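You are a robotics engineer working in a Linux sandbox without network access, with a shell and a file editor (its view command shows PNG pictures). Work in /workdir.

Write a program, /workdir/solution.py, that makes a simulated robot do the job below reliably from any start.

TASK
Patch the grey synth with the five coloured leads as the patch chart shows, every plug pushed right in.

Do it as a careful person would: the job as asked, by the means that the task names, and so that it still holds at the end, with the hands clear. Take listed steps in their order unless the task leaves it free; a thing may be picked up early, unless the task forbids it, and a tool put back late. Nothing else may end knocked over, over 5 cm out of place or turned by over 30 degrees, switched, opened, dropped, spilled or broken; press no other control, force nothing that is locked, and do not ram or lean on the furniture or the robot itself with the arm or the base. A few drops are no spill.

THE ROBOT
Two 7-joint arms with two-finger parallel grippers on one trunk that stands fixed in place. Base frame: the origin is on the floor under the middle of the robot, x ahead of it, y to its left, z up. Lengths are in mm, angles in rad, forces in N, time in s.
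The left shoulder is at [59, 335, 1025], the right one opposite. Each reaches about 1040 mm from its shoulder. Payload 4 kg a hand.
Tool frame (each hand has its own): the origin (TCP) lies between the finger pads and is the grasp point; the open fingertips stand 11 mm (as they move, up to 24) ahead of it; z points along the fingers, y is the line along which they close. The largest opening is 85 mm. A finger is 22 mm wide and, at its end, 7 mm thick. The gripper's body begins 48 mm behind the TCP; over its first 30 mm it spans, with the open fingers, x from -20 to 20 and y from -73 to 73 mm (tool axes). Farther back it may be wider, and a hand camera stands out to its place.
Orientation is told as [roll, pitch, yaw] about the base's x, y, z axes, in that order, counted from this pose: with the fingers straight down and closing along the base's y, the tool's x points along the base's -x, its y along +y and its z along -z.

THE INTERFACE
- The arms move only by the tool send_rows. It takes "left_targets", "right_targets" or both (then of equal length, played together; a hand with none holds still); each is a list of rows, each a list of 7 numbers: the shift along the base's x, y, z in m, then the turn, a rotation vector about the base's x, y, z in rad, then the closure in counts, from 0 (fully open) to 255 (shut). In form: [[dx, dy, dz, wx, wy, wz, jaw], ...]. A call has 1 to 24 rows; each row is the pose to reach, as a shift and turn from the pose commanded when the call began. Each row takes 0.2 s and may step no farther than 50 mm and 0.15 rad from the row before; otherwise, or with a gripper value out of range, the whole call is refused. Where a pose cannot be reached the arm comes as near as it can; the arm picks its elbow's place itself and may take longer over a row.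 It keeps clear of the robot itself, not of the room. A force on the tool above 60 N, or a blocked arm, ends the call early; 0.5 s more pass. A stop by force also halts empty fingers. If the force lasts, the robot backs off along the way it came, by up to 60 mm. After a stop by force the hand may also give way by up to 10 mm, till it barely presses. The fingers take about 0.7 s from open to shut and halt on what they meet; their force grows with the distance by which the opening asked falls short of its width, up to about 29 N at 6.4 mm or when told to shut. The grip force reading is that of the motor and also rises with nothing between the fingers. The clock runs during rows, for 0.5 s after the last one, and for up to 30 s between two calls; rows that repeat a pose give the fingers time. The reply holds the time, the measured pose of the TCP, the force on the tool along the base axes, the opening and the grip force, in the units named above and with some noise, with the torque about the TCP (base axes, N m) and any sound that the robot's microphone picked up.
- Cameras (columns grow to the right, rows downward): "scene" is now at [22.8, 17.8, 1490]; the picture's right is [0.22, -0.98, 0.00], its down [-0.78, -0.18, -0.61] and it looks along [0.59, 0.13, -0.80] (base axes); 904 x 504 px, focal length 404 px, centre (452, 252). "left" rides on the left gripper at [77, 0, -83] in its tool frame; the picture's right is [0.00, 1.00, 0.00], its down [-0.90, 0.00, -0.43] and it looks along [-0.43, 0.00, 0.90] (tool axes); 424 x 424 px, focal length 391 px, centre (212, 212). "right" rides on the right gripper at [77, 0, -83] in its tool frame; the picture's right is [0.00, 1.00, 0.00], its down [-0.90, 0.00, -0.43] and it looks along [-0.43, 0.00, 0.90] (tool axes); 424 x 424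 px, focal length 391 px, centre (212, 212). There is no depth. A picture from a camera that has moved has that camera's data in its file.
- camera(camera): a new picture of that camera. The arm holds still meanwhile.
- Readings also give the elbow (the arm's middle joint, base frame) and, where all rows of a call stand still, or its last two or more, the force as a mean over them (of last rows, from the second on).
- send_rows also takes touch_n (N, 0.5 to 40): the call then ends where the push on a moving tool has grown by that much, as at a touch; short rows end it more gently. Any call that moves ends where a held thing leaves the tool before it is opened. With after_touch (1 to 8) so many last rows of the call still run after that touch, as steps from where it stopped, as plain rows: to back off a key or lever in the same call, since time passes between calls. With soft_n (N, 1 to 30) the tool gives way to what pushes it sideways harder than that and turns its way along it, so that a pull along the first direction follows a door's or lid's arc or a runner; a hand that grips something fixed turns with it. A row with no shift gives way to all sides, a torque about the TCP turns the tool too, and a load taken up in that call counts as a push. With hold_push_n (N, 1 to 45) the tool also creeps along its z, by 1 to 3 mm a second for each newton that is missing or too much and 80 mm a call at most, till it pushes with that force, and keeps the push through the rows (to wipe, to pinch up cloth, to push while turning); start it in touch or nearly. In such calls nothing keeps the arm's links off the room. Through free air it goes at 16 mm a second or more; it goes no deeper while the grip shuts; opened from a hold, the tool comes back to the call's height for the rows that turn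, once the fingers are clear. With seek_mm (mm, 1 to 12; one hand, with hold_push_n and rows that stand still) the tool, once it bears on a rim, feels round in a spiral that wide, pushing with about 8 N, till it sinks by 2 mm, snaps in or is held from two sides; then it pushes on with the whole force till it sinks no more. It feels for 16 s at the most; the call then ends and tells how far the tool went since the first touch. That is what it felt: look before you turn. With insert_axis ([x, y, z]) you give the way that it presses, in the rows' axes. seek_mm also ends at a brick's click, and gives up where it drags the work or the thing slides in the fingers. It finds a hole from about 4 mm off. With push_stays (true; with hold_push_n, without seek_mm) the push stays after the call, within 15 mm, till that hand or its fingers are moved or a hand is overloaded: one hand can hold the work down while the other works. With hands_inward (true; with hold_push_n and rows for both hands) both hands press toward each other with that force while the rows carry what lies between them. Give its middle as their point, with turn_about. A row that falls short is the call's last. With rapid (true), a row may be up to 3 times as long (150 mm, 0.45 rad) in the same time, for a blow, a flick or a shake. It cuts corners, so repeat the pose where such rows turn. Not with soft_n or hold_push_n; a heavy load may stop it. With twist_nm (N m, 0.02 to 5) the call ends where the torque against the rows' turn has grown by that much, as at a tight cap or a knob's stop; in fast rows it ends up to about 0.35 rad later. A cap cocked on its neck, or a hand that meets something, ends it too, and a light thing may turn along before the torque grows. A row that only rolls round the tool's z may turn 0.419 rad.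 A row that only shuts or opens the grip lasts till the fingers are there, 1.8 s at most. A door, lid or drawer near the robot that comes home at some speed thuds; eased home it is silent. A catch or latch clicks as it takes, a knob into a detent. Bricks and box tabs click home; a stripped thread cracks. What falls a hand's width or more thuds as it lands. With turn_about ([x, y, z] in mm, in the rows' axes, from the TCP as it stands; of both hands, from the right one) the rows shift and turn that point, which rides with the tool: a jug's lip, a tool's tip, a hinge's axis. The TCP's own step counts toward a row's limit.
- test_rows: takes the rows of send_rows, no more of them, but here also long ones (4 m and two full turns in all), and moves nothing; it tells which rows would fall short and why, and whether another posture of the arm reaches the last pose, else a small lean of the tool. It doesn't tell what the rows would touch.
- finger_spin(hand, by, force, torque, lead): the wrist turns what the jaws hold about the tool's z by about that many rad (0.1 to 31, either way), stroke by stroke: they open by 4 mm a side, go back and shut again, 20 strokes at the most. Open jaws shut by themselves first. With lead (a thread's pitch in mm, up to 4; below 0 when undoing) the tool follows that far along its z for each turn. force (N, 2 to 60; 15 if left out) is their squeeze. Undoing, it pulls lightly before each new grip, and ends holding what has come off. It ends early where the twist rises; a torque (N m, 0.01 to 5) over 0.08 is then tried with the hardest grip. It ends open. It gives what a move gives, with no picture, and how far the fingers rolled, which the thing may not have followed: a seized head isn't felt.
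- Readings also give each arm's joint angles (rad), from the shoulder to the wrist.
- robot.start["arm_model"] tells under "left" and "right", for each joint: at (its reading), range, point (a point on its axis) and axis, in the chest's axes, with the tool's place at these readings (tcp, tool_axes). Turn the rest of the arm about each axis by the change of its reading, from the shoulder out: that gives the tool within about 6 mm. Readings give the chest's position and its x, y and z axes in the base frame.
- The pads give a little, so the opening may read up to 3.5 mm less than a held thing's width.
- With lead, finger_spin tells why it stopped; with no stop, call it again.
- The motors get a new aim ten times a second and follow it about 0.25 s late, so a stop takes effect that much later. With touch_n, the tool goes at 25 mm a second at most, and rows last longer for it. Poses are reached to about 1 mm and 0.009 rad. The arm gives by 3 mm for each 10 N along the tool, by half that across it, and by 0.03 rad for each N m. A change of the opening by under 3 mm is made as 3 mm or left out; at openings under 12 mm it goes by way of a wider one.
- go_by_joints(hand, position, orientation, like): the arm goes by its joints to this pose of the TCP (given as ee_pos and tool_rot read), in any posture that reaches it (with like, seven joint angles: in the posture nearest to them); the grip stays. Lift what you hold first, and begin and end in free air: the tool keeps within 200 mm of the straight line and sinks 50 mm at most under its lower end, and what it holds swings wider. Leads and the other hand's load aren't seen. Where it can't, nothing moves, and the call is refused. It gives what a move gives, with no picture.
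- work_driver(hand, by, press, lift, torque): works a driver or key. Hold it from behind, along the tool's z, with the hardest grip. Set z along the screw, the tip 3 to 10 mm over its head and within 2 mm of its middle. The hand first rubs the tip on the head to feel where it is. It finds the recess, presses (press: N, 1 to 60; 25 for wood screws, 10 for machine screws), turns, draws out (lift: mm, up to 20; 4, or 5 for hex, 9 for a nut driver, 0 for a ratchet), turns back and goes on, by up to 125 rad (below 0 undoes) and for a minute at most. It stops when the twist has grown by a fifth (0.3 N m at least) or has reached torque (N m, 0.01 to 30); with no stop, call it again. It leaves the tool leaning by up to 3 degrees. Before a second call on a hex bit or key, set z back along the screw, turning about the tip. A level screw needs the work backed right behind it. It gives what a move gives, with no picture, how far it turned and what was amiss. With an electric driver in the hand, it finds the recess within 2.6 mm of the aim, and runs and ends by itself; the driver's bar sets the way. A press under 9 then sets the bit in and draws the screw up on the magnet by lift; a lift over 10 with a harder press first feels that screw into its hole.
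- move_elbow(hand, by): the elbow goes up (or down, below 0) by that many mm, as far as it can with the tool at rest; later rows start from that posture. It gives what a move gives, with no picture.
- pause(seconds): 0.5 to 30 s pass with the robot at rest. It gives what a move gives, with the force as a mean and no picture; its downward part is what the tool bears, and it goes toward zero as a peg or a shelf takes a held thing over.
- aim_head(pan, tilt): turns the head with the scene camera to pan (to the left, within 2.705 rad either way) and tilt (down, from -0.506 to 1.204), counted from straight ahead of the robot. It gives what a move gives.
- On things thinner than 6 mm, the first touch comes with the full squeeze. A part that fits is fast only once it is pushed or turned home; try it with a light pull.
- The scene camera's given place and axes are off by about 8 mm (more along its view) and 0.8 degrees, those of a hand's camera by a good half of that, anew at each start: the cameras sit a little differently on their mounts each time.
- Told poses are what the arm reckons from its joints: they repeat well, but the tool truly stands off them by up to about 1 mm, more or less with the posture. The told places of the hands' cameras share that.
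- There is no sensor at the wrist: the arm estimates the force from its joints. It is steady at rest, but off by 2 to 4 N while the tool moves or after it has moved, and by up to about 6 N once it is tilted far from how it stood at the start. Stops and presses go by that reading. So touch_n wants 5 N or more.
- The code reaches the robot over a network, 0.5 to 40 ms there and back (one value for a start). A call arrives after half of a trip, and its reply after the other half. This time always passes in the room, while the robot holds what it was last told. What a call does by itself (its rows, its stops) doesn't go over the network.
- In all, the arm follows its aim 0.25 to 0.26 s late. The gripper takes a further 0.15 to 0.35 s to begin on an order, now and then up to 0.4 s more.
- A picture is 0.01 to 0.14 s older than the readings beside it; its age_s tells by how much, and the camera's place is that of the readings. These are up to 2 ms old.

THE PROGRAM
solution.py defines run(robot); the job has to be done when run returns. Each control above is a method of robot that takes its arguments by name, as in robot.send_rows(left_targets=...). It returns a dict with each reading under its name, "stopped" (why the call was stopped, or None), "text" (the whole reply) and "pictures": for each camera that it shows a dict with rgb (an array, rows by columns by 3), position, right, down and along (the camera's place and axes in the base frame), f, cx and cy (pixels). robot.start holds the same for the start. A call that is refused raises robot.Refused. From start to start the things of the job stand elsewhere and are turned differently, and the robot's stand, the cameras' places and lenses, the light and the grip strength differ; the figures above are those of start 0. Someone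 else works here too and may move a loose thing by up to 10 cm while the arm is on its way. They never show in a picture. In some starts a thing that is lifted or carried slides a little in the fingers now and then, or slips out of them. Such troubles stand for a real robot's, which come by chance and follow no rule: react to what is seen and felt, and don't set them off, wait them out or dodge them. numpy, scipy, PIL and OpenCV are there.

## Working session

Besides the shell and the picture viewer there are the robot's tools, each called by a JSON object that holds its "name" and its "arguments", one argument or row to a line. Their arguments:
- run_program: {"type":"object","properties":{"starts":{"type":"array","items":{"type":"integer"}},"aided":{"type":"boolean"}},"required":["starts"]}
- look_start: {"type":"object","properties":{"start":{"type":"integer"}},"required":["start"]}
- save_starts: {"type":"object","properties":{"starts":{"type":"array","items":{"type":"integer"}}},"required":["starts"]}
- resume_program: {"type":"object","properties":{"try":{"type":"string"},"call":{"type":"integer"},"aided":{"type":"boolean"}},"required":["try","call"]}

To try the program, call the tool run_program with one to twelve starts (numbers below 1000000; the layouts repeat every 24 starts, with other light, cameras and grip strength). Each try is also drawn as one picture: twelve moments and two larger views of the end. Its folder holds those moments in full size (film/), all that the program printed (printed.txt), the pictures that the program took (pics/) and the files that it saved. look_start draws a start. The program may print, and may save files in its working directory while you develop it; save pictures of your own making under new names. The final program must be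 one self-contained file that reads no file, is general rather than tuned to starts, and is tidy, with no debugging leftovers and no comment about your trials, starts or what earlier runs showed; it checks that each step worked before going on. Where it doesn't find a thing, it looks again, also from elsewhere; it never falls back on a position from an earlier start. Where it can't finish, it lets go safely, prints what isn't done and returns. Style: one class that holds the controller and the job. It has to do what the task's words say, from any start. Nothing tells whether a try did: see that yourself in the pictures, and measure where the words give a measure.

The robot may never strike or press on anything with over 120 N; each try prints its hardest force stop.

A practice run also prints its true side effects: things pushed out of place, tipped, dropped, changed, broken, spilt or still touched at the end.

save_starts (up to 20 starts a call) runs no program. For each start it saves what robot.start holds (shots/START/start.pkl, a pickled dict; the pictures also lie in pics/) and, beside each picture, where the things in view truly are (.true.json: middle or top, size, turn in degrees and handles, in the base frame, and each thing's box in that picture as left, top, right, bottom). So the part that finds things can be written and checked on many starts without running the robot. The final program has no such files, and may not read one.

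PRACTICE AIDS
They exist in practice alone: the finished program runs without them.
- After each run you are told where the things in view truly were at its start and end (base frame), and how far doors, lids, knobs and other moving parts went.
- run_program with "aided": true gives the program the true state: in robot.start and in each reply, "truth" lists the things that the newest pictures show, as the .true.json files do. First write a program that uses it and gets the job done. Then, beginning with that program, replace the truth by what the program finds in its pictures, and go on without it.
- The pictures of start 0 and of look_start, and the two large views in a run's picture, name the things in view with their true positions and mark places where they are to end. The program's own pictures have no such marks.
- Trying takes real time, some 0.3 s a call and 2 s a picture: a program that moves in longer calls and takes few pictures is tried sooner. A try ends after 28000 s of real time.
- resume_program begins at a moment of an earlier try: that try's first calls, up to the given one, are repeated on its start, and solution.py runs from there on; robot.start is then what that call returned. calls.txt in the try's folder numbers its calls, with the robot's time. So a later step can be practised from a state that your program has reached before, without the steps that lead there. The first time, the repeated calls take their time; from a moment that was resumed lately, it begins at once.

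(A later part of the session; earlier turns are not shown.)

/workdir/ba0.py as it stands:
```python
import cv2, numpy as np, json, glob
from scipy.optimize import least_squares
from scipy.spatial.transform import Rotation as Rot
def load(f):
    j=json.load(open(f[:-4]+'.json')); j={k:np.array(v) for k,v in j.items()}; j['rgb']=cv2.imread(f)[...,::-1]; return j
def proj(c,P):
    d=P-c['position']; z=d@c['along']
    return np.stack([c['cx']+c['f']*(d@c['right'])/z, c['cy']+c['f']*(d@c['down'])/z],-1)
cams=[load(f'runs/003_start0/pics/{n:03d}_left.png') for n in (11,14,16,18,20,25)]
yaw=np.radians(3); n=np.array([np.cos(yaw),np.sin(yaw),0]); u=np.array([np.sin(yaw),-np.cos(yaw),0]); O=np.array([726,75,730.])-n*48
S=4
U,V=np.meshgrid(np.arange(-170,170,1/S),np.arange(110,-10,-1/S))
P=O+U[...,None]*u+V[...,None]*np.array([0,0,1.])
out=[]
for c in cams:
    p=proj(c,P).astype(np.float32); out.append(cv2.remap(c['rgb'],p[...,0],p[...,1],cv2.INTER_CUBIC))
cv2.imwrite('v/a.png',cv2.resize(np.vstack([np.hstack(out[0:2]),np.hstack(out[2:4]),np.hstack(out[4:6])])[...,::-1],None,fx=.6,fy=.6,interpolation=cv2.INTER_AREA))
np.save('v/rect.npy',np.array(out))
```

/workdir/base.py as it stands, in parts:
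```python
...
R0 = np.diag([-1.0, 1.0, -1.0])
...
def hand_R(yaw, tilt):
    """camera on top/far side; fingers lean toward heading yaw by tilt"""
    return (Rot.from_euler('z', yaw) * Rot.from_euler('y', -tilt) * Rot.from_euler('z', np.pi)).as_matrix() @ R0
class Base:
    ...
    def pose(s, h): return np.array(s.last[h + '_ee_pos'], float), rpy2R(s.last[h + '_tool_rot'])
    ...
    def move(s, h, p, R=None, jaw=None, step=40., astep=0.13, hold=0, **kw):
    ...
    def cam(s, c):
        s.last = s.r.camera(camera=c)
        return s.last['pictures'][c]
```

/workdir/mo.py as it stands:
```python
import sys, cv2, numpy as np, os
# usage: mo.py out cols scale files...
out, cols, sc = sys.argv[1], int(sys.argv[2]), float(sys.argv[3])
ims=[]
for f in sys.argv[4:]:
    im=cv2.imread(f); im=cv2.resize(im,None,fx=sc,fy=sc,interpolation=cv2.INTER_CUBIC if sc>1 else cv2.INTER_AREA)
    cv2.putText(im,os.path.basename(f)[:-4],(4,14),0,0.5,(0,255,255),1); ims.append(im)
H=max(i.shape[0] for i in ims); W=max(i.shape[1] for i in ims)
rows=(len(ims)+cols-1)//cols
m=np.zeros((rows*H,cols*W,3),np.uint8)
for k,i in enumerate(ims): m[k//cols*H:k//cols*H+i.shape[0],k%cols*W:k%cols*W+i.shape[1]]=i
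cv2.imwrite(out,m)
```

View /workdir/v/a.png

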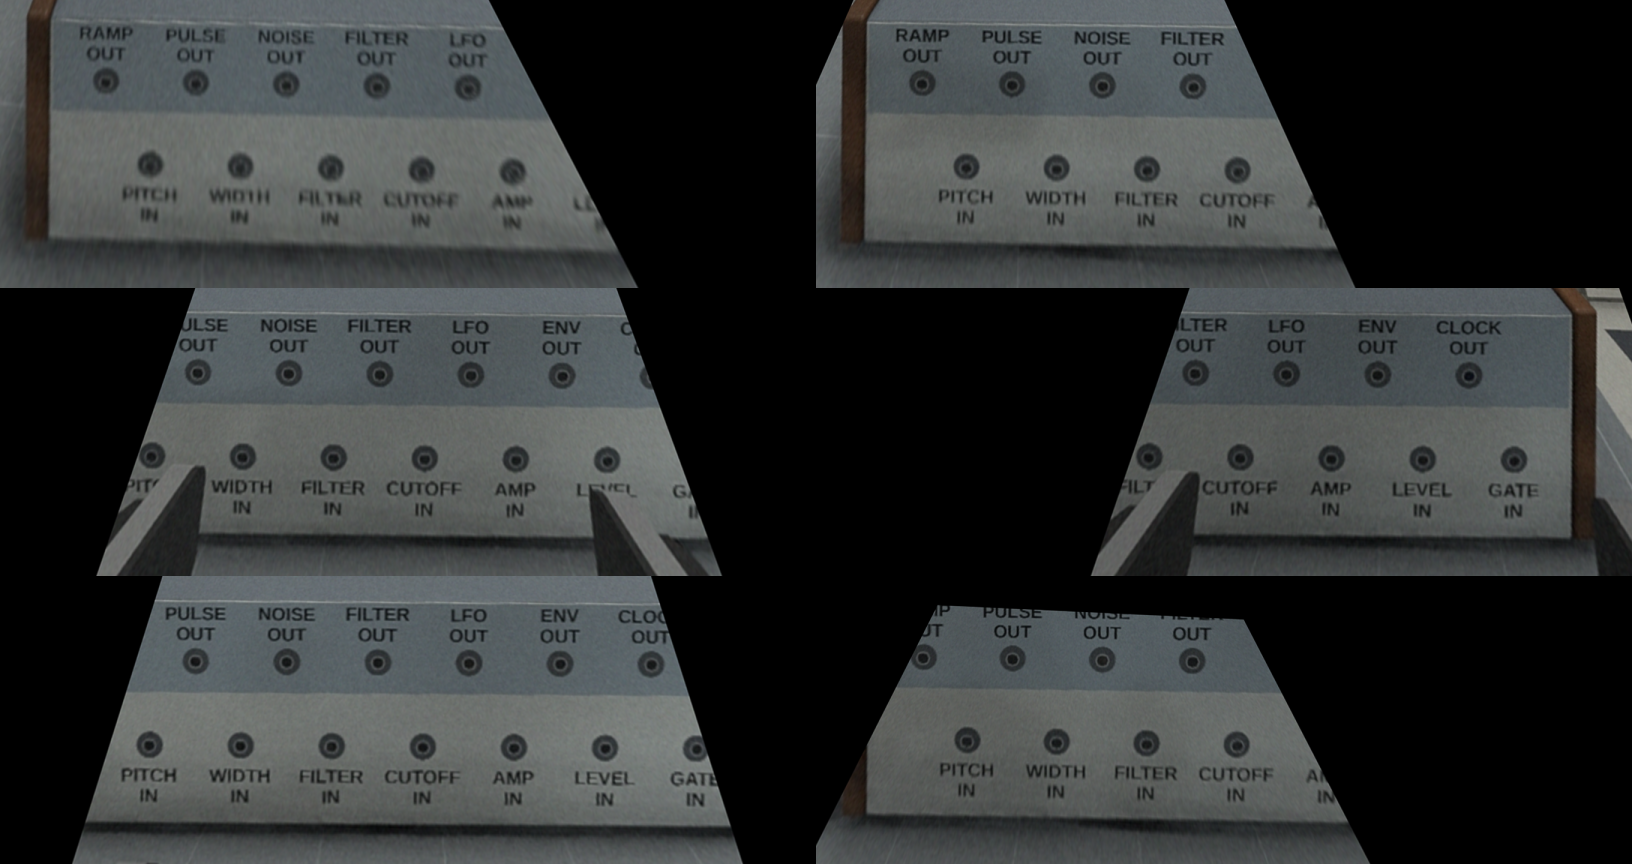

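```bash
cd /workdir; cat > ba1.py <<'E'
exec(open('ba0.py').read().split("out=[]")[0])
def ring_centre(c,P0,u):
    S=5;h=11
    g=np.arange(-h,h+1e-6,1/S); U,V=np.meshgrid(g,-g)
    p=proj(c,P0+U[...,None]*u+V[...,None]*np.array([0,0,1.])).astype(np.float32)
    if p.min()<2 or p.max()>421: return None
    im=cv2.remap(cv2.cvtColor(np.ascontiguousarray(c['rgb']),cv2.COLOR_RGB2GRAY).astype(np.float32),p[...,0],p[...,1],cv2.INTER_LINEAR)
    t=np.arange(-7,7+1e-6,1/S); r=np.hypot(*np.meshgrid(t,t)); T=np.clip((r-5.5)/0.8+.5,0,1).astype(np.float32)
    m=cv2.matchTemplate(im,T,cv2.TM_CCOEFF_NORMED); y,x=np.unravel_index(m.argmax(),m.shape)
    if m.max()<.75 or min(x,y)==0 or max(x,y)==len(m)-1: return None
    dx=.5*(m[y,x-1]-m[y,x+1])/(m[y,x-1]-2*m[y,x]+m[y,x+1]); dy=.5*(m[y-1,x]-m[y+1,x])/(m[y-1,x]-2*m[y,x]+m[y+1,x])
    du=(x+dx)/S-(h-7); dv=-((y+dy)/S-(h-7))
    return proj(c,P0+du*u+np.array([0,0,dv])),m.max()
obs=[]
for k,c in enumerate(cams):
    for row in (0,1):
        for i in range(7):
            P0=O+u*(-125+38*i+19*row)+np.array([0,0,75-35*row])
            r=ring_centre(c,P0,u)
            if r: obs.append((k,row,i,r[0]))
print(len(obs))
def res(x,free):
    out=[]
    yaw=x[3]; uu=np.array([np.sin(yaw),-np.cos(yaw),0])
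    for k,row,i,p in obs:
        c=cams[k]; A=np.stack([c['right'],c['down'],c['along']],1)
        P=x[:3]+uu*((i-3.25)*x[4]+row*x[5])+np.array([0,0,-row*x[6]])
        q=Rot.from_rotvec(x[10:13]).as_matrix().T@(A.T@(P-c['position'])-x[7:10])
        m=q[:2]/q[2]; m=m*(1+x[14]*(m@m))
        out.append(m*c['f']*(1+x[13])+[c['cx']-.5,c['cy']-.5]-p)
    pri=[x[7:10]/4*.3,x[10:13]/.008*.3,[x[13]/(.02 if free else 1e-5)*.3,x[14]/(.1 if free else 1e-5)*.3]]
    return np.concatenate(out+pri)
for free in (0,1):
    x0=np.r_[O+[0,0,75],yaw,38,19,35,np.zeros(8)]
    s=least_squares(res,x0,args=(free,)); np.set_printoptions(precision=4,suppress=True)
    print(s.x, np.sqrt(np.mean(s.fun[:-8]**2))); print(np.sqrt(np.diag(np.linalg.inv(s.jac.T@s.jac)))*.3)
    r=s.fun[:-8].reshape(-1,2)
    for k in range(6): print(k, r[[o[0]==k for o in obs]].mean(0), r[[o[0]==k for o in obs]].std(0))
E
python3 ba1.py
```

```text
52
[677.9515  66.1248 802.4183   0.0451  38.128   18.8049  34.9749   8.7986
   2.4889   0.189    0.0071   0.0011  -0.0002  -0.       0.    ] 0.5106985538521265
[0.2477 3.7521 0.2911 0.0007 0.0179 0.0488 0.0667 3.749  0.4018 0.1324
 0.0008 0.0006 0.0006 0.     0.    ]
0 [-0.1356 -0.0421] [0.2793 0.2126]
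1 [-0.1372 -0.7225] [0.3571 0.174 ]
2 [-0.9344 -0.1321] [0.2879 0.1023]
3 [-0.1258  0.2861] [0.156 0.083]
4 [0.5567 0.1898] [0.2616 0.2017]
5 [0.6788 0.4228] [0.1869 0.2969]
[677.3041  67.6945 801.85     0.0451  38.1343  18.7994  34.9724   7.4191
   2.9918   1.9918   0.0055   0.0001  -0.0005  -0.0102   0.0057] 0.4973938057362524
[0.2985 3.7742 0.3241 0.0008 0.018  0.0489 0.0669 3.7661 0.4242 0.5057
 0.0009 0.0007 0.0006 0.0025 0.0058]
0 [-0.1926 -0.0117] [0.1574 0.2082]
1 [-0.1743 -0.6452] [0.3616 0.1333]
2 [-0.9149 -0.1174] [0.3245 0.0952]
3 [-0.0954  0.2822] [0.141  0.1058]
4 [0.6199 0.1444] [0.2452 0.1973]
5 [0.6453 0.3626] [0.1746 0.337 ]
```

```bash
cd /workdir; cat >> base.py <<'E'
def near_R(yaw, tilt):
    """camera on near side"""
    return (Rot.from_euler('z', yaw) * Rot.from_euler('y', -tilt)).as_matrix() @ R0
def hd(yaw): return np.array([np.cos(yaw), np.sin(yaw), 0.])
Z = np.array([0, 0, 1.])
def brief(r, h='left'):
    keep = [l for l in r['text'].split('\n') if not l.startswith(('right_' if h == 'left' else 'left_', 'chest', 'head', h + '_elbow'))]
    return ' | '.join(keep).replace(h + '_', '')
def look_R(along, up=Z):
    """tool axes for a camera that looks along the given direction"""
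    a = np.array(along, float); a /= np.linalg.norm(a)
    r = np.cross(a, up); r /= np.linalg.norm(r); d = np.cross(a, r)
    C = np.array([[0, 1, 0], [-0.9026, 0, -0.4305], [-0.4305, 0, 0.9026]]).T
    return np.stack([r, d, a], 1) @ C.T
E
cat > exp.py <<'E'
def run(robot):
    b = Base(robot); L = 'left'
    b.move('right', [400, -330, 1100])
    p, R = b.cmd['right']
    b.move('right', p, Rot.from_euler('z', -1.6).as_matrix() @ R)
    b.move('right', p, hand_R(0, 0))
    Ro = look_R([0.25, 1, -0.45]); po = np.array([560, -230, 900]) - Ro @ [77, 0, -83]
    print(po, brief(b.move('right', po, Ro), 'right'))
    robot.aim_head(pan=0.1, tilt=0.85)
    syaw = 0.047; n = hd(syaw); u = np.cross(n, Z); O = np.array([678, 72.7, 802.7])
    def jack(row, i): return O + u * ((i - 3.25) * 38 + row * 19) - Z * row * 35
    def do(c, yaw, J, tilt, Rf):
        h = hd(yaw); R = Rf(yaw, tilt); c = np.array(c, float)
        low = 23.5 * np.cos(tilt) + 11 * np.sin(tilt); fore = 23.5 * np.sin(tilt) + 11 * np.cos(tilt)
        tcp = c + h * (13 - 3 - fore); tcp[2] = 730 + low + 0.8
        b.move(L, tcp + Z * 60, R, jaw=150, hold=2); b.cam(L)
        print('down', brief(b.move(L, tcp + Z * 3, step=15, hold=2))); b.cam(L)
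        print('down', brief(b.move(L, tcp, hold=2)))
        print('shut', brief(b.move(L, tcp, jaw=255, hold=4))); b.cam(L); b.cam('right')
        tip = R.T @ (c + 27 * h - tcp)
        print('up', brief(b.move(L, tcp + Z * 50 - h * 10, step=15, hold=2))); b.cam(L); b.cam('right')
        R = Rf(syaw, tilt)
        print('pre', brief(b.move(L, J - n * 25 - R @ tip, R, step=20, hold=2))); b.cam(L); b.cam('right')
        print('pre', brief(b.move(L, J - n * 4 - R @ tip, R, step=10, hold=3))); b.cam(L); b.cam('right')
        for k in range(-2, 22, 2):
            r = b.move(L, J + n * k - R @ tip, hold=3)
            print(k, brief(r))
            if np.dot(r['left_wrist_force'], n) < -25: break
        b.cam(L); b.cam('right')
        print('open', brief(b.move(L, b.pose(L)[0], jaw=190, hold=4)))
        b.move(L, b.cmd[L][0] - R[:, 2] * 80); b.cam(L); b.cam('right')
        print([t for t in b.last['truth'] if 'synth' in t['name'] or 'white' in t['name'] or 'yellow' in t['name']])
    do([605, 109, 736], np.radians(-15), jack(1, 3), np.radians(15), near_R)
    b.move(L, [520, 250, 950], near_R(0, 0)); b.cam('scene'); b.cam(L)
    p, R = b.cmd['left']
    b.move(L, p, Rot.from_euler('z', 1.6).as_matrix() @ R)
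    b.move(L, p, hand_R(0, 0))
    do([562, 10, 736], 0, jack(0, 4), np.radians(45), hand_R)
    b.move(L, [520, 300, 950], hand_R(0, 0)); b.cam('scene'); b.cam(L)
E
cat base.py exp.py > solution.py
```

```text
(no output)
```

{"name": "run_program", "arguments": {
  "starts": [0],
  "aided": true
}}

```text
start 0: the program crashed; ended at 44 s after 36 calls; force stops 0; side effects: patch white lead b is still touched; picture: runs/004_start0/film.png
truly, at the start (base frame, mm): green patch lead middle [604.0, 402.0, 733.0]; green plug middle [698.0, 408.0, 736.0], turned -99.0 degrees; green plug middle [692.0, 366.0, 736.0], turned -99.0 degrees; red patch lead middle [557.0, 262.0, 733.0]; red plug middle [629.0, 322.0, 736.0], turned -63.0 degrees; red plug middle [648.0, 284.0, 736.0], turned -63.0 degrees; white patch lead middle [522.0, 154.0, 733.0]; white plug middle [616.0, 149.0, 736.0], turned -105.0 degrees; white plug middle [605.0, 109.0, 736.0], turned -105.0 degrees; yellow patch lead middle [470.0, 30.0, 733.0]; yellow plug middle [562.0, 52.0, 736.0], turned -90.0 degrees; yellow plug middle [562.0, 10.0, 736.0], turned -90.0 degrees; blue patch lead middle [518.0, -37.0, 733.0]; blue plug middle [609.0, -62.0, 736.0], turned -119.0 degrees; blue plug middle [589.0, -99.0, 736.0], turned -119.0 degrees; patch synth middle [726.0, 75.0, 780.0], turned -87.0 degrees
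truly, at the end (base frame, mm): green patch lead middle [604.0, 402.0, 733.0]; green plug middle [698.0, 408.0, 736.0], turned -99.0 degrees; green plug middle [692.0, 366.0, 736.0], turned -99.0 degrees; red patch lead middle [557.0, 262.0, 733.0]; red plug middle [629.0, 322.0, 736.0], turned -63.0 degrees; red plug middle [648.0, 284.0, 736.0], turned -63.0 degrees; white patch lead middle [560.0, 73.0, 744.0]; white plug middle [619.0, 149.0, 736.0], turned -60.0 degrees; white plug middle [665.0, 63.0, 767.0], turned -87.0 degrees; yellow patch lead middle [470.0, 30.0, 733.0]; yellow plug middle [562.0, 52.0, 736.0], turned -90.0 degrees; yellow plug middle [562.0, 10.0, 736.0], turned -90.0 degrees; blue patch lead middle [518.0, -37.0, 733.0]; blue plug middle [609.0, -62.0, 736.0], turned -119.0 degrees; blue plug middle [589.0, -99.0, 736.0], turned -119.0 degrees; patch synth middle [726.0, 75.0, 780.0], turned -87.0 degrees
| wrist_force: [-8.4, 2.0, 0.6] | mean force: [-8.22, 1.94, 0.6] | torque: [-0.21, -0.01, 0.0] | grip_width: 12.0 | gripper_force: 28.8 | joint angles: [0.415, 0.927, -0.131, 1.309, 0.358, 0.719, 2.365] | left joints allow a turn about the tool's z of: [1.047, -6.283]
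14 time_s: 39.5 | ee_pos: [653.9, 62.2, 787.7] | tool_rot: [0.004, -0.253, 0.047] | wrist_force: [-9.9, 3.2, 1.4] | mean force: [-9.89, 3.18, 1.43] | torque: [-0.18, 0.07, -0.01] | grip_width: 12.0 | gripper_force: 28.8 | joint angles: [0.415, 0.93, -0.131, 1.302, 0.358, 0.726, 2.365] | left joints allow a turn about the tool's z of: [1.047, -6.283]
16 time_s: 40.9 | ee_pos: [658.6, 62.4, 787.5] | tool_rot: [0.002, -0.255, 0.047] | wrist_force: [-5.1, 1.9, -0.2] | mean force: [-9.47, 2.82, 0.88] | torque: [-0.4, 0.15, -0.04] | grip_width: 12.0 | gripper_force: 28.2 | joint angles: [0.41, 0.935, -0.134, 1.288, 0.358, 0.73, 2.372] | left joints allow a turn about the tool's z of: [1.047, -6.283] | heard: snap
18 time_s: 42.2 | ee_pos: [658.9, 62.5, 787.5] | tool_rot: [0.0, -0.253, 0.045] | wrist_force: [-6.6, 1.8, 0.5] | mean force: [-6.71, 1.76, 0.53] | torque: [-0.43, 0.13, -0.01] | grip_width: 12.0 | gripper_force: 28.5 | joint angles: [0.408, 0.937, -0.136, 1.286, 0.356, 0.733, 2.374] | left joints allow a turn about the tool's z of: [1.047, -6.283]
20 time_s: 43.6 | ee_pos: [659.1, 62.4, 787.6] | tool_rot: [0.003, -0.25, 0.048] | wrist_force: [-11.1, 3.5, 2.3] | mean force: [-11.06, 3.5, 2.29] | torque: [-0.41, 0.17, 0.02] | grip_width: 12.0 | gripper_force: 28.5 | joint angles: [0.408, 0.941, -0.138, 1.276, 0.356, 0.744, 2.375] | left joints allow a turn about the tool's z of: [1.047, -6.283]
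Traceback (most recent call last):
  File "solution.py", line 85, in run
    do([605, 109, 736], np.radians(-15), jack(1, 3), np.radians(15), near_R)
    ~~^^^^^^^^^^^^^^^^^^^^^^^^^^^^^^^^^^^^^^^^^^^^^^^^^^^^^^^^^^^^^^^^^^^^^^
  File "solution.py", line 82, in do
    print('open', brief(b.move(L, b.pose(L)[0], jaw=190, hold=4)))
                                  ~~~~~~^^^
  File "solution.py", line 13, in pose
    def pose(s, h): return np.array(s.last[h + '_ee_pos'], float), rpy2R(s.last[h + '_tool_rot'])
                                    ~~~~~~^^^^^^^^^^^^^^^
KeyError: 'left_ee_pos'
```

```bash
cd /workdir; sed -e 's/| joint angles.*\]//' -e 's/| left joints allow.*\]//' runs/004_start0/printed.txt | head -24| cut -c1-260; ls runs/004_start0/pics/*.png; python3 mo.py v/a.png 4 1.0 $(ls runs/004_start0/pics/*.png | tail -n +4)
```

```text
[ 580.74336624 -147.02653506  825.8155346 ] time_s: 13.4 | ee_pos: [580.5, -147.1, 825.7] | tool_rot: [-3.119, 1.536, 1.347] | wrist_force: [-1.5, 2.9, -0.9] | torque: [0.03, 0.12, -0.25] | grip_width: 85.3 | gripper_force: 0.2 
down time_s: 18.8 | ee_pos: [598.5, 110.4, 759.4] | tool_rot: [0.002, -0.26, -0.259] | wrist_force: [0.0, -0.2, 0.0] | mean force: [0.24, -0.14, -0.16] | torque: [0.19, -0.06, -0.05] | grip_width: 35.3 | gripper_force: 0.0 
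down time_s: 20.0 | ee_pos: [598.6, 110.6, 756.3] | tool_rot: [0.002, -0.26, -0.259] | wrist_force: [0.2, 0.6, 0.3] | mean force: [0.2, 0.63, 0.23] | torque: [0.09, -0.07, -0.04] | grip_width: 35.3 | gripper_force: 0.0 
shut time_s: 21.9 | ee_pos: [598.6, 110.6, 756.3] | tool_rot: [0.002, -0.26, -0.259] | wrist_force: [0.2, 0.7, 0.3] | mean force: [0.2, 0.64, 0.29] | torque: [0.08, -0.07, -0.04] | grip_width: 12.0 | gripper_force: 29.1 
up time_s: 23.8 | ee_pos: [588.8, 113.7, 806.0] | tool_rot: [0.002, -0.26, -0.259] | wrist_force: [1.0, 1.9, 0.7] | mean force: [0.76, 1.92, 0.91] | torque: [-0.17, 0.03, -0.29] | grip_width: 12.0 | gripper_force: 28.7 
pre time_s: 25.6 | ee_pos: [619.6, 60.1, 788.0] | tool_rot: [-0.004, -0.262, 0.047] | wrist_force: [0.7, 0.9, -1.6] | mean force: [0.72, 0.76, -1.47] | torque: [-0.18, -0.04, -0.01] | grip_width: 12.0 | gripper_force: 28.3 
pre time_s: 27.4 | ee_pos: [640.7, 61.2, 788.0] | tool_rot: [-0.004, -0.262, 0.047] | wrist_force: [-0.3, 1.4, -0.7] | mean force: [-0.23, 1.43, -0.79] | torque: [-0.34, -0.37, -0.02] | grip_width: 12.0 | gripper_force: 29.1 
-2 time_s: 28.8 | ee_pos: [642.8, 61.3, 787.8] | tool_rot: [-0.004, -0.262, 0.047] | wrist_force: [-0.3, 1.2, -0.5] | mean force: [-0.26, 1.16, -0.5] | torque: [-0.33, -0.27, -0.09] | grip_width: 12.0 | gripper_force: 28.2 
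0 time_s: 30.2 | ee_pos: [644.9, 61.7, 788.1] | tool_rot: [-0.004, -0.262, 0.047] | wrist_force: [-0.2, 1.1, -0.6] | mean force: [-0.2, 1.16, -0.59] | torque: [-0.35, -0.32, -0.11] | grip_width: 12.0 | gripper_force: 28.5 
2 time_s: 31.5 | ee_pos: [646.5, 62.0, 787.7] | tool_rot: [-0.004, -0.26, 0.049] | wrist_force: [-1.3, 1.7, -1.5] | mean force: [-1.13, 1.49, -1.27] | torque: [-0.22, -0.18, -0.14] | grip_width: 12.0 | gripper_force: 29.2 
4 time_s: 32.9 | ee_pos: [648.0, 62.1, 787.5] | tool_rot: [-0.004, -0.26, 0.047] | wrist_force: [-2.8, 1.5, -1.1] | mean force: [-2.7, 1.62, -0.96] | torque: [-0.24, -0.15, -0.15] | grip_width: 12.0 | gripper_force: 28.6 
6 time_s: 34.2 | ee_pos: [649.2, 62.0, 787.4] | tool_rot: [-0.002, -0.258, 0.047] | wrist_force: [-4.4, 1.6, -0.6] | mean force: [-4.5, 1.58, -0.52] | torque: [-0.26, 0.01, -0.08] | grip_width: 12.0 | gripper_force: 29.0 
8 time_s: 35.5 | ee_pos: [652.4, 62.3, 787.6] | tool_rot: [-0.004, -0.258, 0.047] | wrist_force: [-3.2, 1.3, -1.0] | mean force: [-3.18, 1.26, -1.09] | torque: [-0.27, 0.0, -0.03] | grip_width: 12.0 | gripper_force: 28.9 
10 time_s: 36.9 | ee_pos: [652.7, 62.4, 787.7] | tool_rot: [-0.002, -0.256, 0.047] | wrist_force: [-5.7, 1.6, 0.0] | mean force: [-5.65, 1.64, 0.0] | torque: [-0.24, 0.04, 0.02] | grip_width: 12.0 | gripper_force: 28.9 
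12 time_s: 38.2 | ee_pos: [653.8, 62.3, 787.6] | tool_rot: [0.001, -0.255, 0.045] | wrist_force: [-8.4, 2.0, 0.6] | mean force: [-8.22, 1.94, 0.6] | torque: [-0.21, -0.01, 0.0] | grip_width: 12.0 | gripper_force: 28.8 
14 time_s: 39.5 | ee_pos: [653.9, 62.2, 787.7] | tool_rot: [0.004, -0.253, 0.047] | wrist_force: [-9.9, 3.2, 1.4] | mean force: [-9.89, 3.18, 1.43] | torque: [-0.18, 0.07, -0.01] | grip_width: 12.0 | gripper_force: 28.8 
16 time_s: 40.9 | ee_pos: [658.6, 62.4, 787.5] | tool_rot: [0.002, -0.255, 0.047] | wrist_force: [-5.1, 1.9, -0.2] | mean force: [-9.47, 2.82, 0.88] | torque: [-0.4, 0.15, -0.04] | grip_width: 12.0 | gripper_force: 28.2  | heard: snap
18 time_s: 42.2 | ee_pos: [658.9, 62.5, 787.5] | tool_rot: [0.0, -0.253, 0.045] | wrist_force: [-6.6, 1.8, 0.5] | mean force: [-6.71, 1.76, 0.53] | torque: [-0.43, 0.13, -0.01] | grip_width: 12.0 | gripper_force: 28.5 
20 time_s: 43.6 | ee_pos: [659.1, 62.4, 787.6] | tool_rot: [0.003, -0.25, 0.048] | wrist_force: [-11.1, 3.5, 2.3] | mean force: [-11.06, 3.5, 2.29] | torque: [-0.41, 0.17, 0.02] | grip_width: 12.0 | gripper_force: 28.5 
Traceback (most recent call last):
runs/004_start0/pics/000_left.png
runs/004_start0/pics/000_right.png
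runs/004_start0/pics/000_scene.png
runs/004_start0/pics/009_left.png
runs/004_start0/pics/012_left.png
runs/004_start0/pics/015_left.png
runs/004_start0/pics/016_right.png
runs/004_start0/pics/018_left.png
runs/004_start0/pics/019_right.png
runs/004_start0/pics/022_left.png
runs/004_start0/pics/023_right.png
runs/004_start0/pics/025_left.png
runs/004_start0/pics/026_right.png
runs/004_start0/pics/042_left.png
runs/004_start0/pics/043_right.png
```

View /workdir/v/a.png

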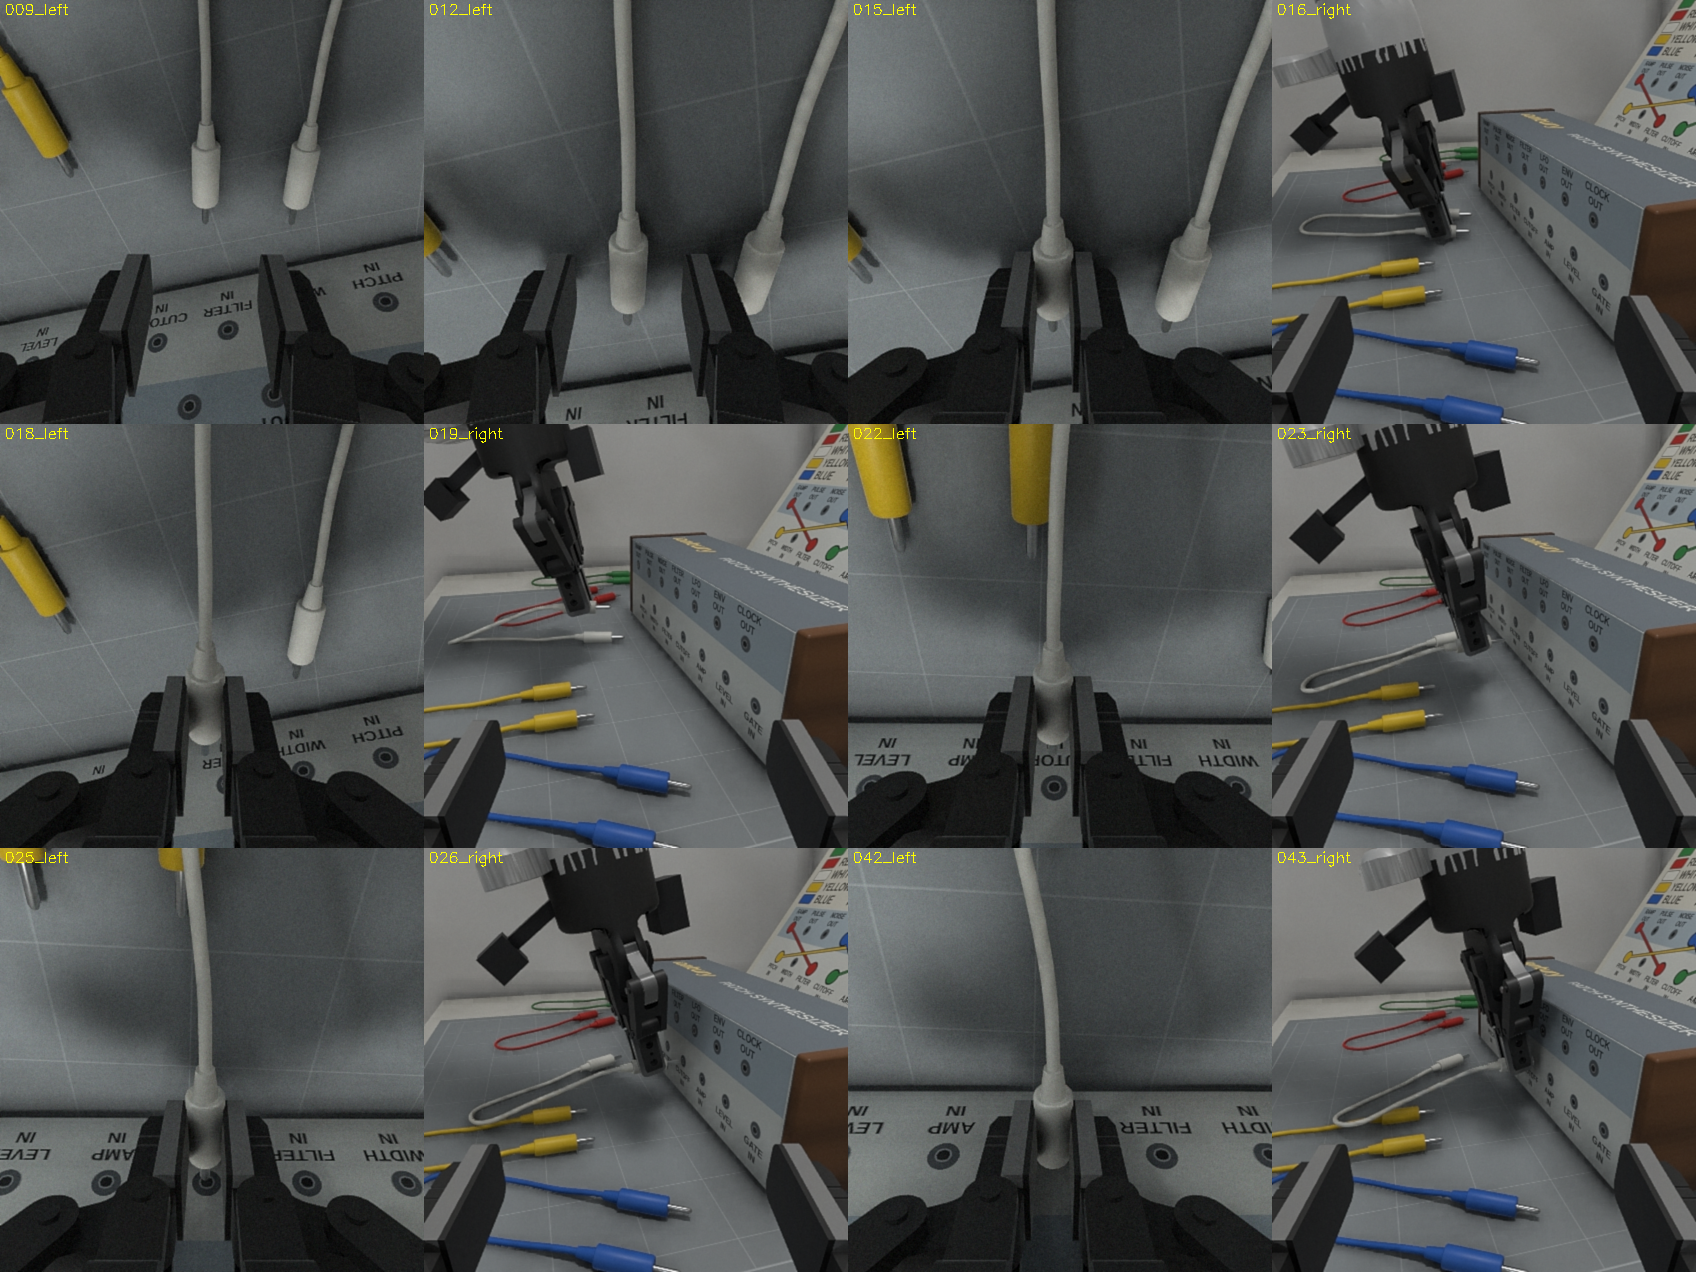

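```bash
cd /workdir; python3 - <<'E'
s=open('base.py').read()
s=s.replace("""        s.last = s.r.camera(camera=c)
        return s.last['pictures'][c]""","""        s.shot = s.r.camera(camera=c)
        return s.shot['pictures'][c]""")
s=s.replace("'chest', 'head', h + '_elbow'","'chest', 'head', h + ' joints'")
open('base.py','w').write(s)
E
cat > exp.py <<'E'
def run(robot):
    b = Base(robot); L = 'left'
    b.move('right', [400, -330, 1100])
    p, R = b.cmd['right']
    b.move('right', p, Rot.from_euler('z', -1.6).as_matrix() @ R)
    b.move('right', p, hand_R(0, 0))
    Ro = look_R([0.15, 1, -0.55]); po = np.array([560, -260, 960]) - Ro @ [77, 0, -83]
    print(po, brief(b.move('right', po, Ro), 'right'))
    robot.aim_head(pan=0.2, tilt=0.9)
    syaw = 0.047; n = hd(syaw); u = np.cross(n, Z); O = np.array([678, 73.2, 802.5])
    tilt = np.radians(15)
    def jack(row, i): return O + u * ((i - 3.25) * 38 + row * 19) - Z * row * 35
    def plugs(col):
        return [t for t in b.shot['truth'] if t['name'] == col + ' plug']
    def show(col): print('   ', [(t['centre'], t['yaw'], t['tilt']) for t in plugs(col)])
    def pick(c, yaw):
        h = hd(yaw); R = near_R(yaw, tilt); c = np.array(c, float)
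        low = 23.5 * np.cos(tilt) + 11 * np.sin(tilt); fore = 23.5 * np.sin(tilt) + 11 * np.cos(tilt)
        tcp = c + h * (13 - 3 - fore); tcp[2] = 730 + low + 0.8
        b.move(L, [*b.cmd[L][0][:2], 880])
        b.move(L, tcp + Z * 120, R, jaw=170); b.cam(L)
        print('down', brief(b.move(L, tcp, step=20, hold=2)))
        print('shut', brief(b.move(L, tcp, jaw=255, hold=3)))
        return R.T @ (c + 27 * h - tcp)
    def goto(tip, p, yaw, roll=0, **kw):
        R = Rot.from_rotvec(hd(yaw) * roll).as_matrix() @ near_R(yaw, tilt)
        return b.move(L, np.array(p) - R @ tip, R, **kw)
    def insert(tip, J, roll=0):
        goto(tip, J - n * 8, syaw, roll, step=15, hold=2); b.cam(L); b.cam('right')
        r = goto(tip, J + n * 22, syaw, roll, step=2, hold=3); print('ins', brief(r))
        goto(tip, J + n * 16, syaw, roll, hold=1)
        b.move(L, b.cmd[L][0], jaw=200, hold=4)
        b.move(L, b.cmd[L][0] - b.cmd[L][1][:, 2] * 80); b.cam(L); b.cam('right')
    # yellow: trail test
    tip = pick([562, 52, 736], 0)
    for p in ([589, 52, 780], [589, 120, 780], [589, 190, 780], [589, 260, 780],[589, 260, 860], [589, 260, 940], [589, 260, 1020], [520, 330, 1020], [520, 330, 900], [560, 330, 800], [620, 330, 738]):
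        print(p, brief(goto(tip, p, 0, step=15, hold=2))); b.cam('right'); show('yellow')
    b.move(L, b.cmd[L][0], jaw=170, hold=4)
    b.move(L, b.cmd[L][0] + Z * 120); b.cam(L); show('yellow')
    # white: right plug to 6.5b
    tip = pick([605, 109, 736], np.radians(-15))
    goto(tip, [620, 102, 790], 0, step=15)
    goto(tip, jack(1, 6) - n * 30 + Z * 20, syaw, step=15); b.cam('right'); show('white')
    insert(tip, jack(1, 6)); show('white')
    t = [t for t in plugs('white') if t['centre'][2] < 750][0]
    yaw = np.radians((t['yaw'] + 90 + 60) % 180 - 60)
    tip = pick(t['centre'], yaw)
    b.move(L, b.cmd[L][0] + Z * 80, step=15); b.cam('right')
    goto(tip, jack(0, 6) - n * 30 + Z * 20, syaw, step=15); b.cam('right')
    insert(tip, jack(0, 6)); show('white')
    b.move(L, [520, 300, 950], near_R(0, 0)); b.cam('scene'); b.cam(L); b.cam('right')
E
cat base.py exp.py > solution.py
```

```text
(no output)
```

{"name": "run_program", "arguments": {
  "starts": [0],
  "aided": true
}}

```text
start 0: the program ran to its end; ended at 93 s after 74 calls; force stops 0; side effects: none; picture: runs/005_start0/film.png
truly, at the start (base frame, mm): green patch lead middle [604.0, 402.0, 733.0]; green plug middle [698.0, 408.0, 736.0], turned -99.0 degrees; green plug middle [692.0, 366.0, 736.0], turned -99.0 degrees; red patch lead middle [557.0, 262.0, 733.0]; red plug middle [629.0, 322.0, 736.0], turned -63.0 degrees; red plug middle [648.0, 284.0, 736.0], turned -63.0 degrees; white patch lead middle [522.0, 154.0, 733.0]; white plug middle [616.0, 149.0, 736.0], turned -105.0 degrees; white plug middle [605.0, 109.0, 736.0], turned -105.0 degrees; yellow patch lead middle [470.0, 30.0, 733.0]; yellow plug middle [562.0, 52.0, 736.0], turned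 -90.0 degrees; yellow plug middle [562.0, 10.0, 736.0], turned -90.0 degrees; blue patch lead middle [518.0, -37.0, 733.0]; blue plug middle [609.0, -62.0, 736.0], turned -119.0 degrees; blue plug middle [589.0, -99.0, 736.0], turned -119.0 degrees; patch synth middle [726.0, 75.0, 780.0], turned -87.0 degrees
truly, at the end (base frame, mm): green patch lead middle [604.0, 402.0, 733.0]; green plug middle [698.0, 408.0, 736.0], turned -99.0 degrees; green plug middle [692.0, 366.0, 736.0], turned -99.0 degrees; red patch lead middle [557.0, 262.0, 733.0]; red plug middle [629.0, 322.0, 736.0], turned -63.0 degrees; red plug middle [648.0, 284.0, 736.0], turned -63.0 degrees; white patch lead middle [581.0, -41.0, 771.0]; white plug middle [669.0, -32.0, 802.0], turned -87.0 degrees; white plug middle [670.0, -51.0, 767.0], turned -87.0 degrees; yellow patch lead middle [470.0, 325.0, 734.0]; yellow plug middle [592.0, 332.0, 738.0], turned -106.0 degrees; yellow plug middle [485.0, 222.0, 736.0], turned -133.0 degrees; blue patch lead middle [518.0, -37.0, 733.0]; blue plug middle [609.0, -62.0, 736.0], turned -119.0 degrees; blue plug middle [589.0, -99.0, 736.0], turned -119.0 degrees; lamp arm middle [609.0, -237.0, 759.0], turned -100.0 degrees
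] | torque: [-0.31, -0.17, 0.13] | grip_width: 12.0 | gripper_force: 29.0 | joint angles: [-0.159, 0.78, -0.232, 1.852, 0.555, 0.304, 2.642] | elbow: [350.0, 382.2, 1325.1]
    [([593.0, 330.0, 738.0], -90.0, 90), ([485.0, 222.0, 736.0], -132.0, 90)]
    [([592.0, 332.0, 738.0], -106.0, 81), ([485.0, 222.0, 736.0], -133.0, 90)]
down time_s: 53.0 | ee_pos: [598.5, 110.4, 756.2] | tool_rot: [-0.002, -0.26, -0.258] | wrist_force: [0.3, 1.3, 0.1] | mean force: [0.49, 1.18, -0.16] | torque: [-0.2, 0.0, -0.03] | grip_width: 28.8 | gripper_force: 0.0 | joint angles: [0.232, 0.866, -0.279, 1.646, 0.583, 0.452, 2.508] | elbow: [372.1, 261.8, 1299.1]
shut time_s: 54.9 | ee_pos: [598.6, 110.3, 756.7] | tool_rot: [-0.002, -0.26, -0.258] | wrist_force: [0.5, 1.1, 1.4] | mean force: [0.45, 1.25, 0.89] | torque: [-0.16, -0.04, 0.03] | grip_width: 12.0 | gripper_force: 29.2 | joint angles: [0.232, 0.866, -0.279, 1.646, 0.583, 0.452, 2.508] | elbow: [372.1, 261.8, 1299.1]
    [([602.0, 123.0, 736.0], -36.0, 90), ([624.0, -53.0, 788.0], -88.0, 91)]
ins time_s: 64.8 | ee_pos: [666.8, -51.4, 787.0] | tool_rot: [0.005, -0.249, 0.047] | wrist_force: [-10.8, 2.2, 1.0] | mean force: [-10.55, 2.14, 0.73] | torque: [-0.28, -0.09, 0.13] | grip_width: 12.0 | gripper_force: 29.0 | joint angles: [0.539, 1.103, -0.237, 0.92, 0.45, 0.979, 2.243] | elbow: [385.0, 143.1, 1216.0] | heard: snap
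    [([603.0, 118.0, 736.0], -29.0, 90), ([670.0, -51.0, 767.0], -88.0, 91)]
down time_s: 74.0 | ee_pos: [600.1, 112.1, 755.9] | tool_rot: [0.002, -0.264, 1.061] | wrist_force: [0.0, 1.2, -0.5] | mean force: [0.07, 1.14, -0.58] | torque: [0.0, 0.08, 0.12] | grip_width: 28.8 | gripper_force: 0.0 | joint angles: [0.553, 0.96, 0.061, 1.346, 0.283, 0.859, 1.375] | elbow: [356.1, 153.1, 1266.0]
shut time_s: 75.7 | ee_pos: [600.3, 112.0, 756.4] | tool_rot: [0.0, -0.264, 1.061] | wrist_force: [0.8, 1.0, 0.6] | mean force: [0.38, 1.11, 0.12] | torque: [0.03, 0.05, 0.04] | grip_width: 12.0 | gripper_force: 28.6 | joint angles: [0.553, 0.96, 0.061, 1.346, 0.283, 0.859, 1.375] | elbow: [356.1, 153.7, 1266.0]
ins time_s: 85.8 | ee_pos: [664.4, -32.5, 822.4] | tool_rot: [0.007, -0.246, 0.042] | wrist_force: [-12.4, 4.5, 2.0] | mean force: [-12.65, 4.55, 2.24] | torque: [-0.23, 0.0, 0.15] | grip_width: 12.0 | gripper_force: 28.9 | joint angles: [0.506, 1.03, -0.251, 0.965, 0.442, 1.007, 2.272] | elbow: [377.2, 161.0, 1243.2] | heard: snap
    [([669.0, -32.0, 802.0], -87.0, 91), ([670.0, -51.0, 767.0], -87.0, 91)]
```

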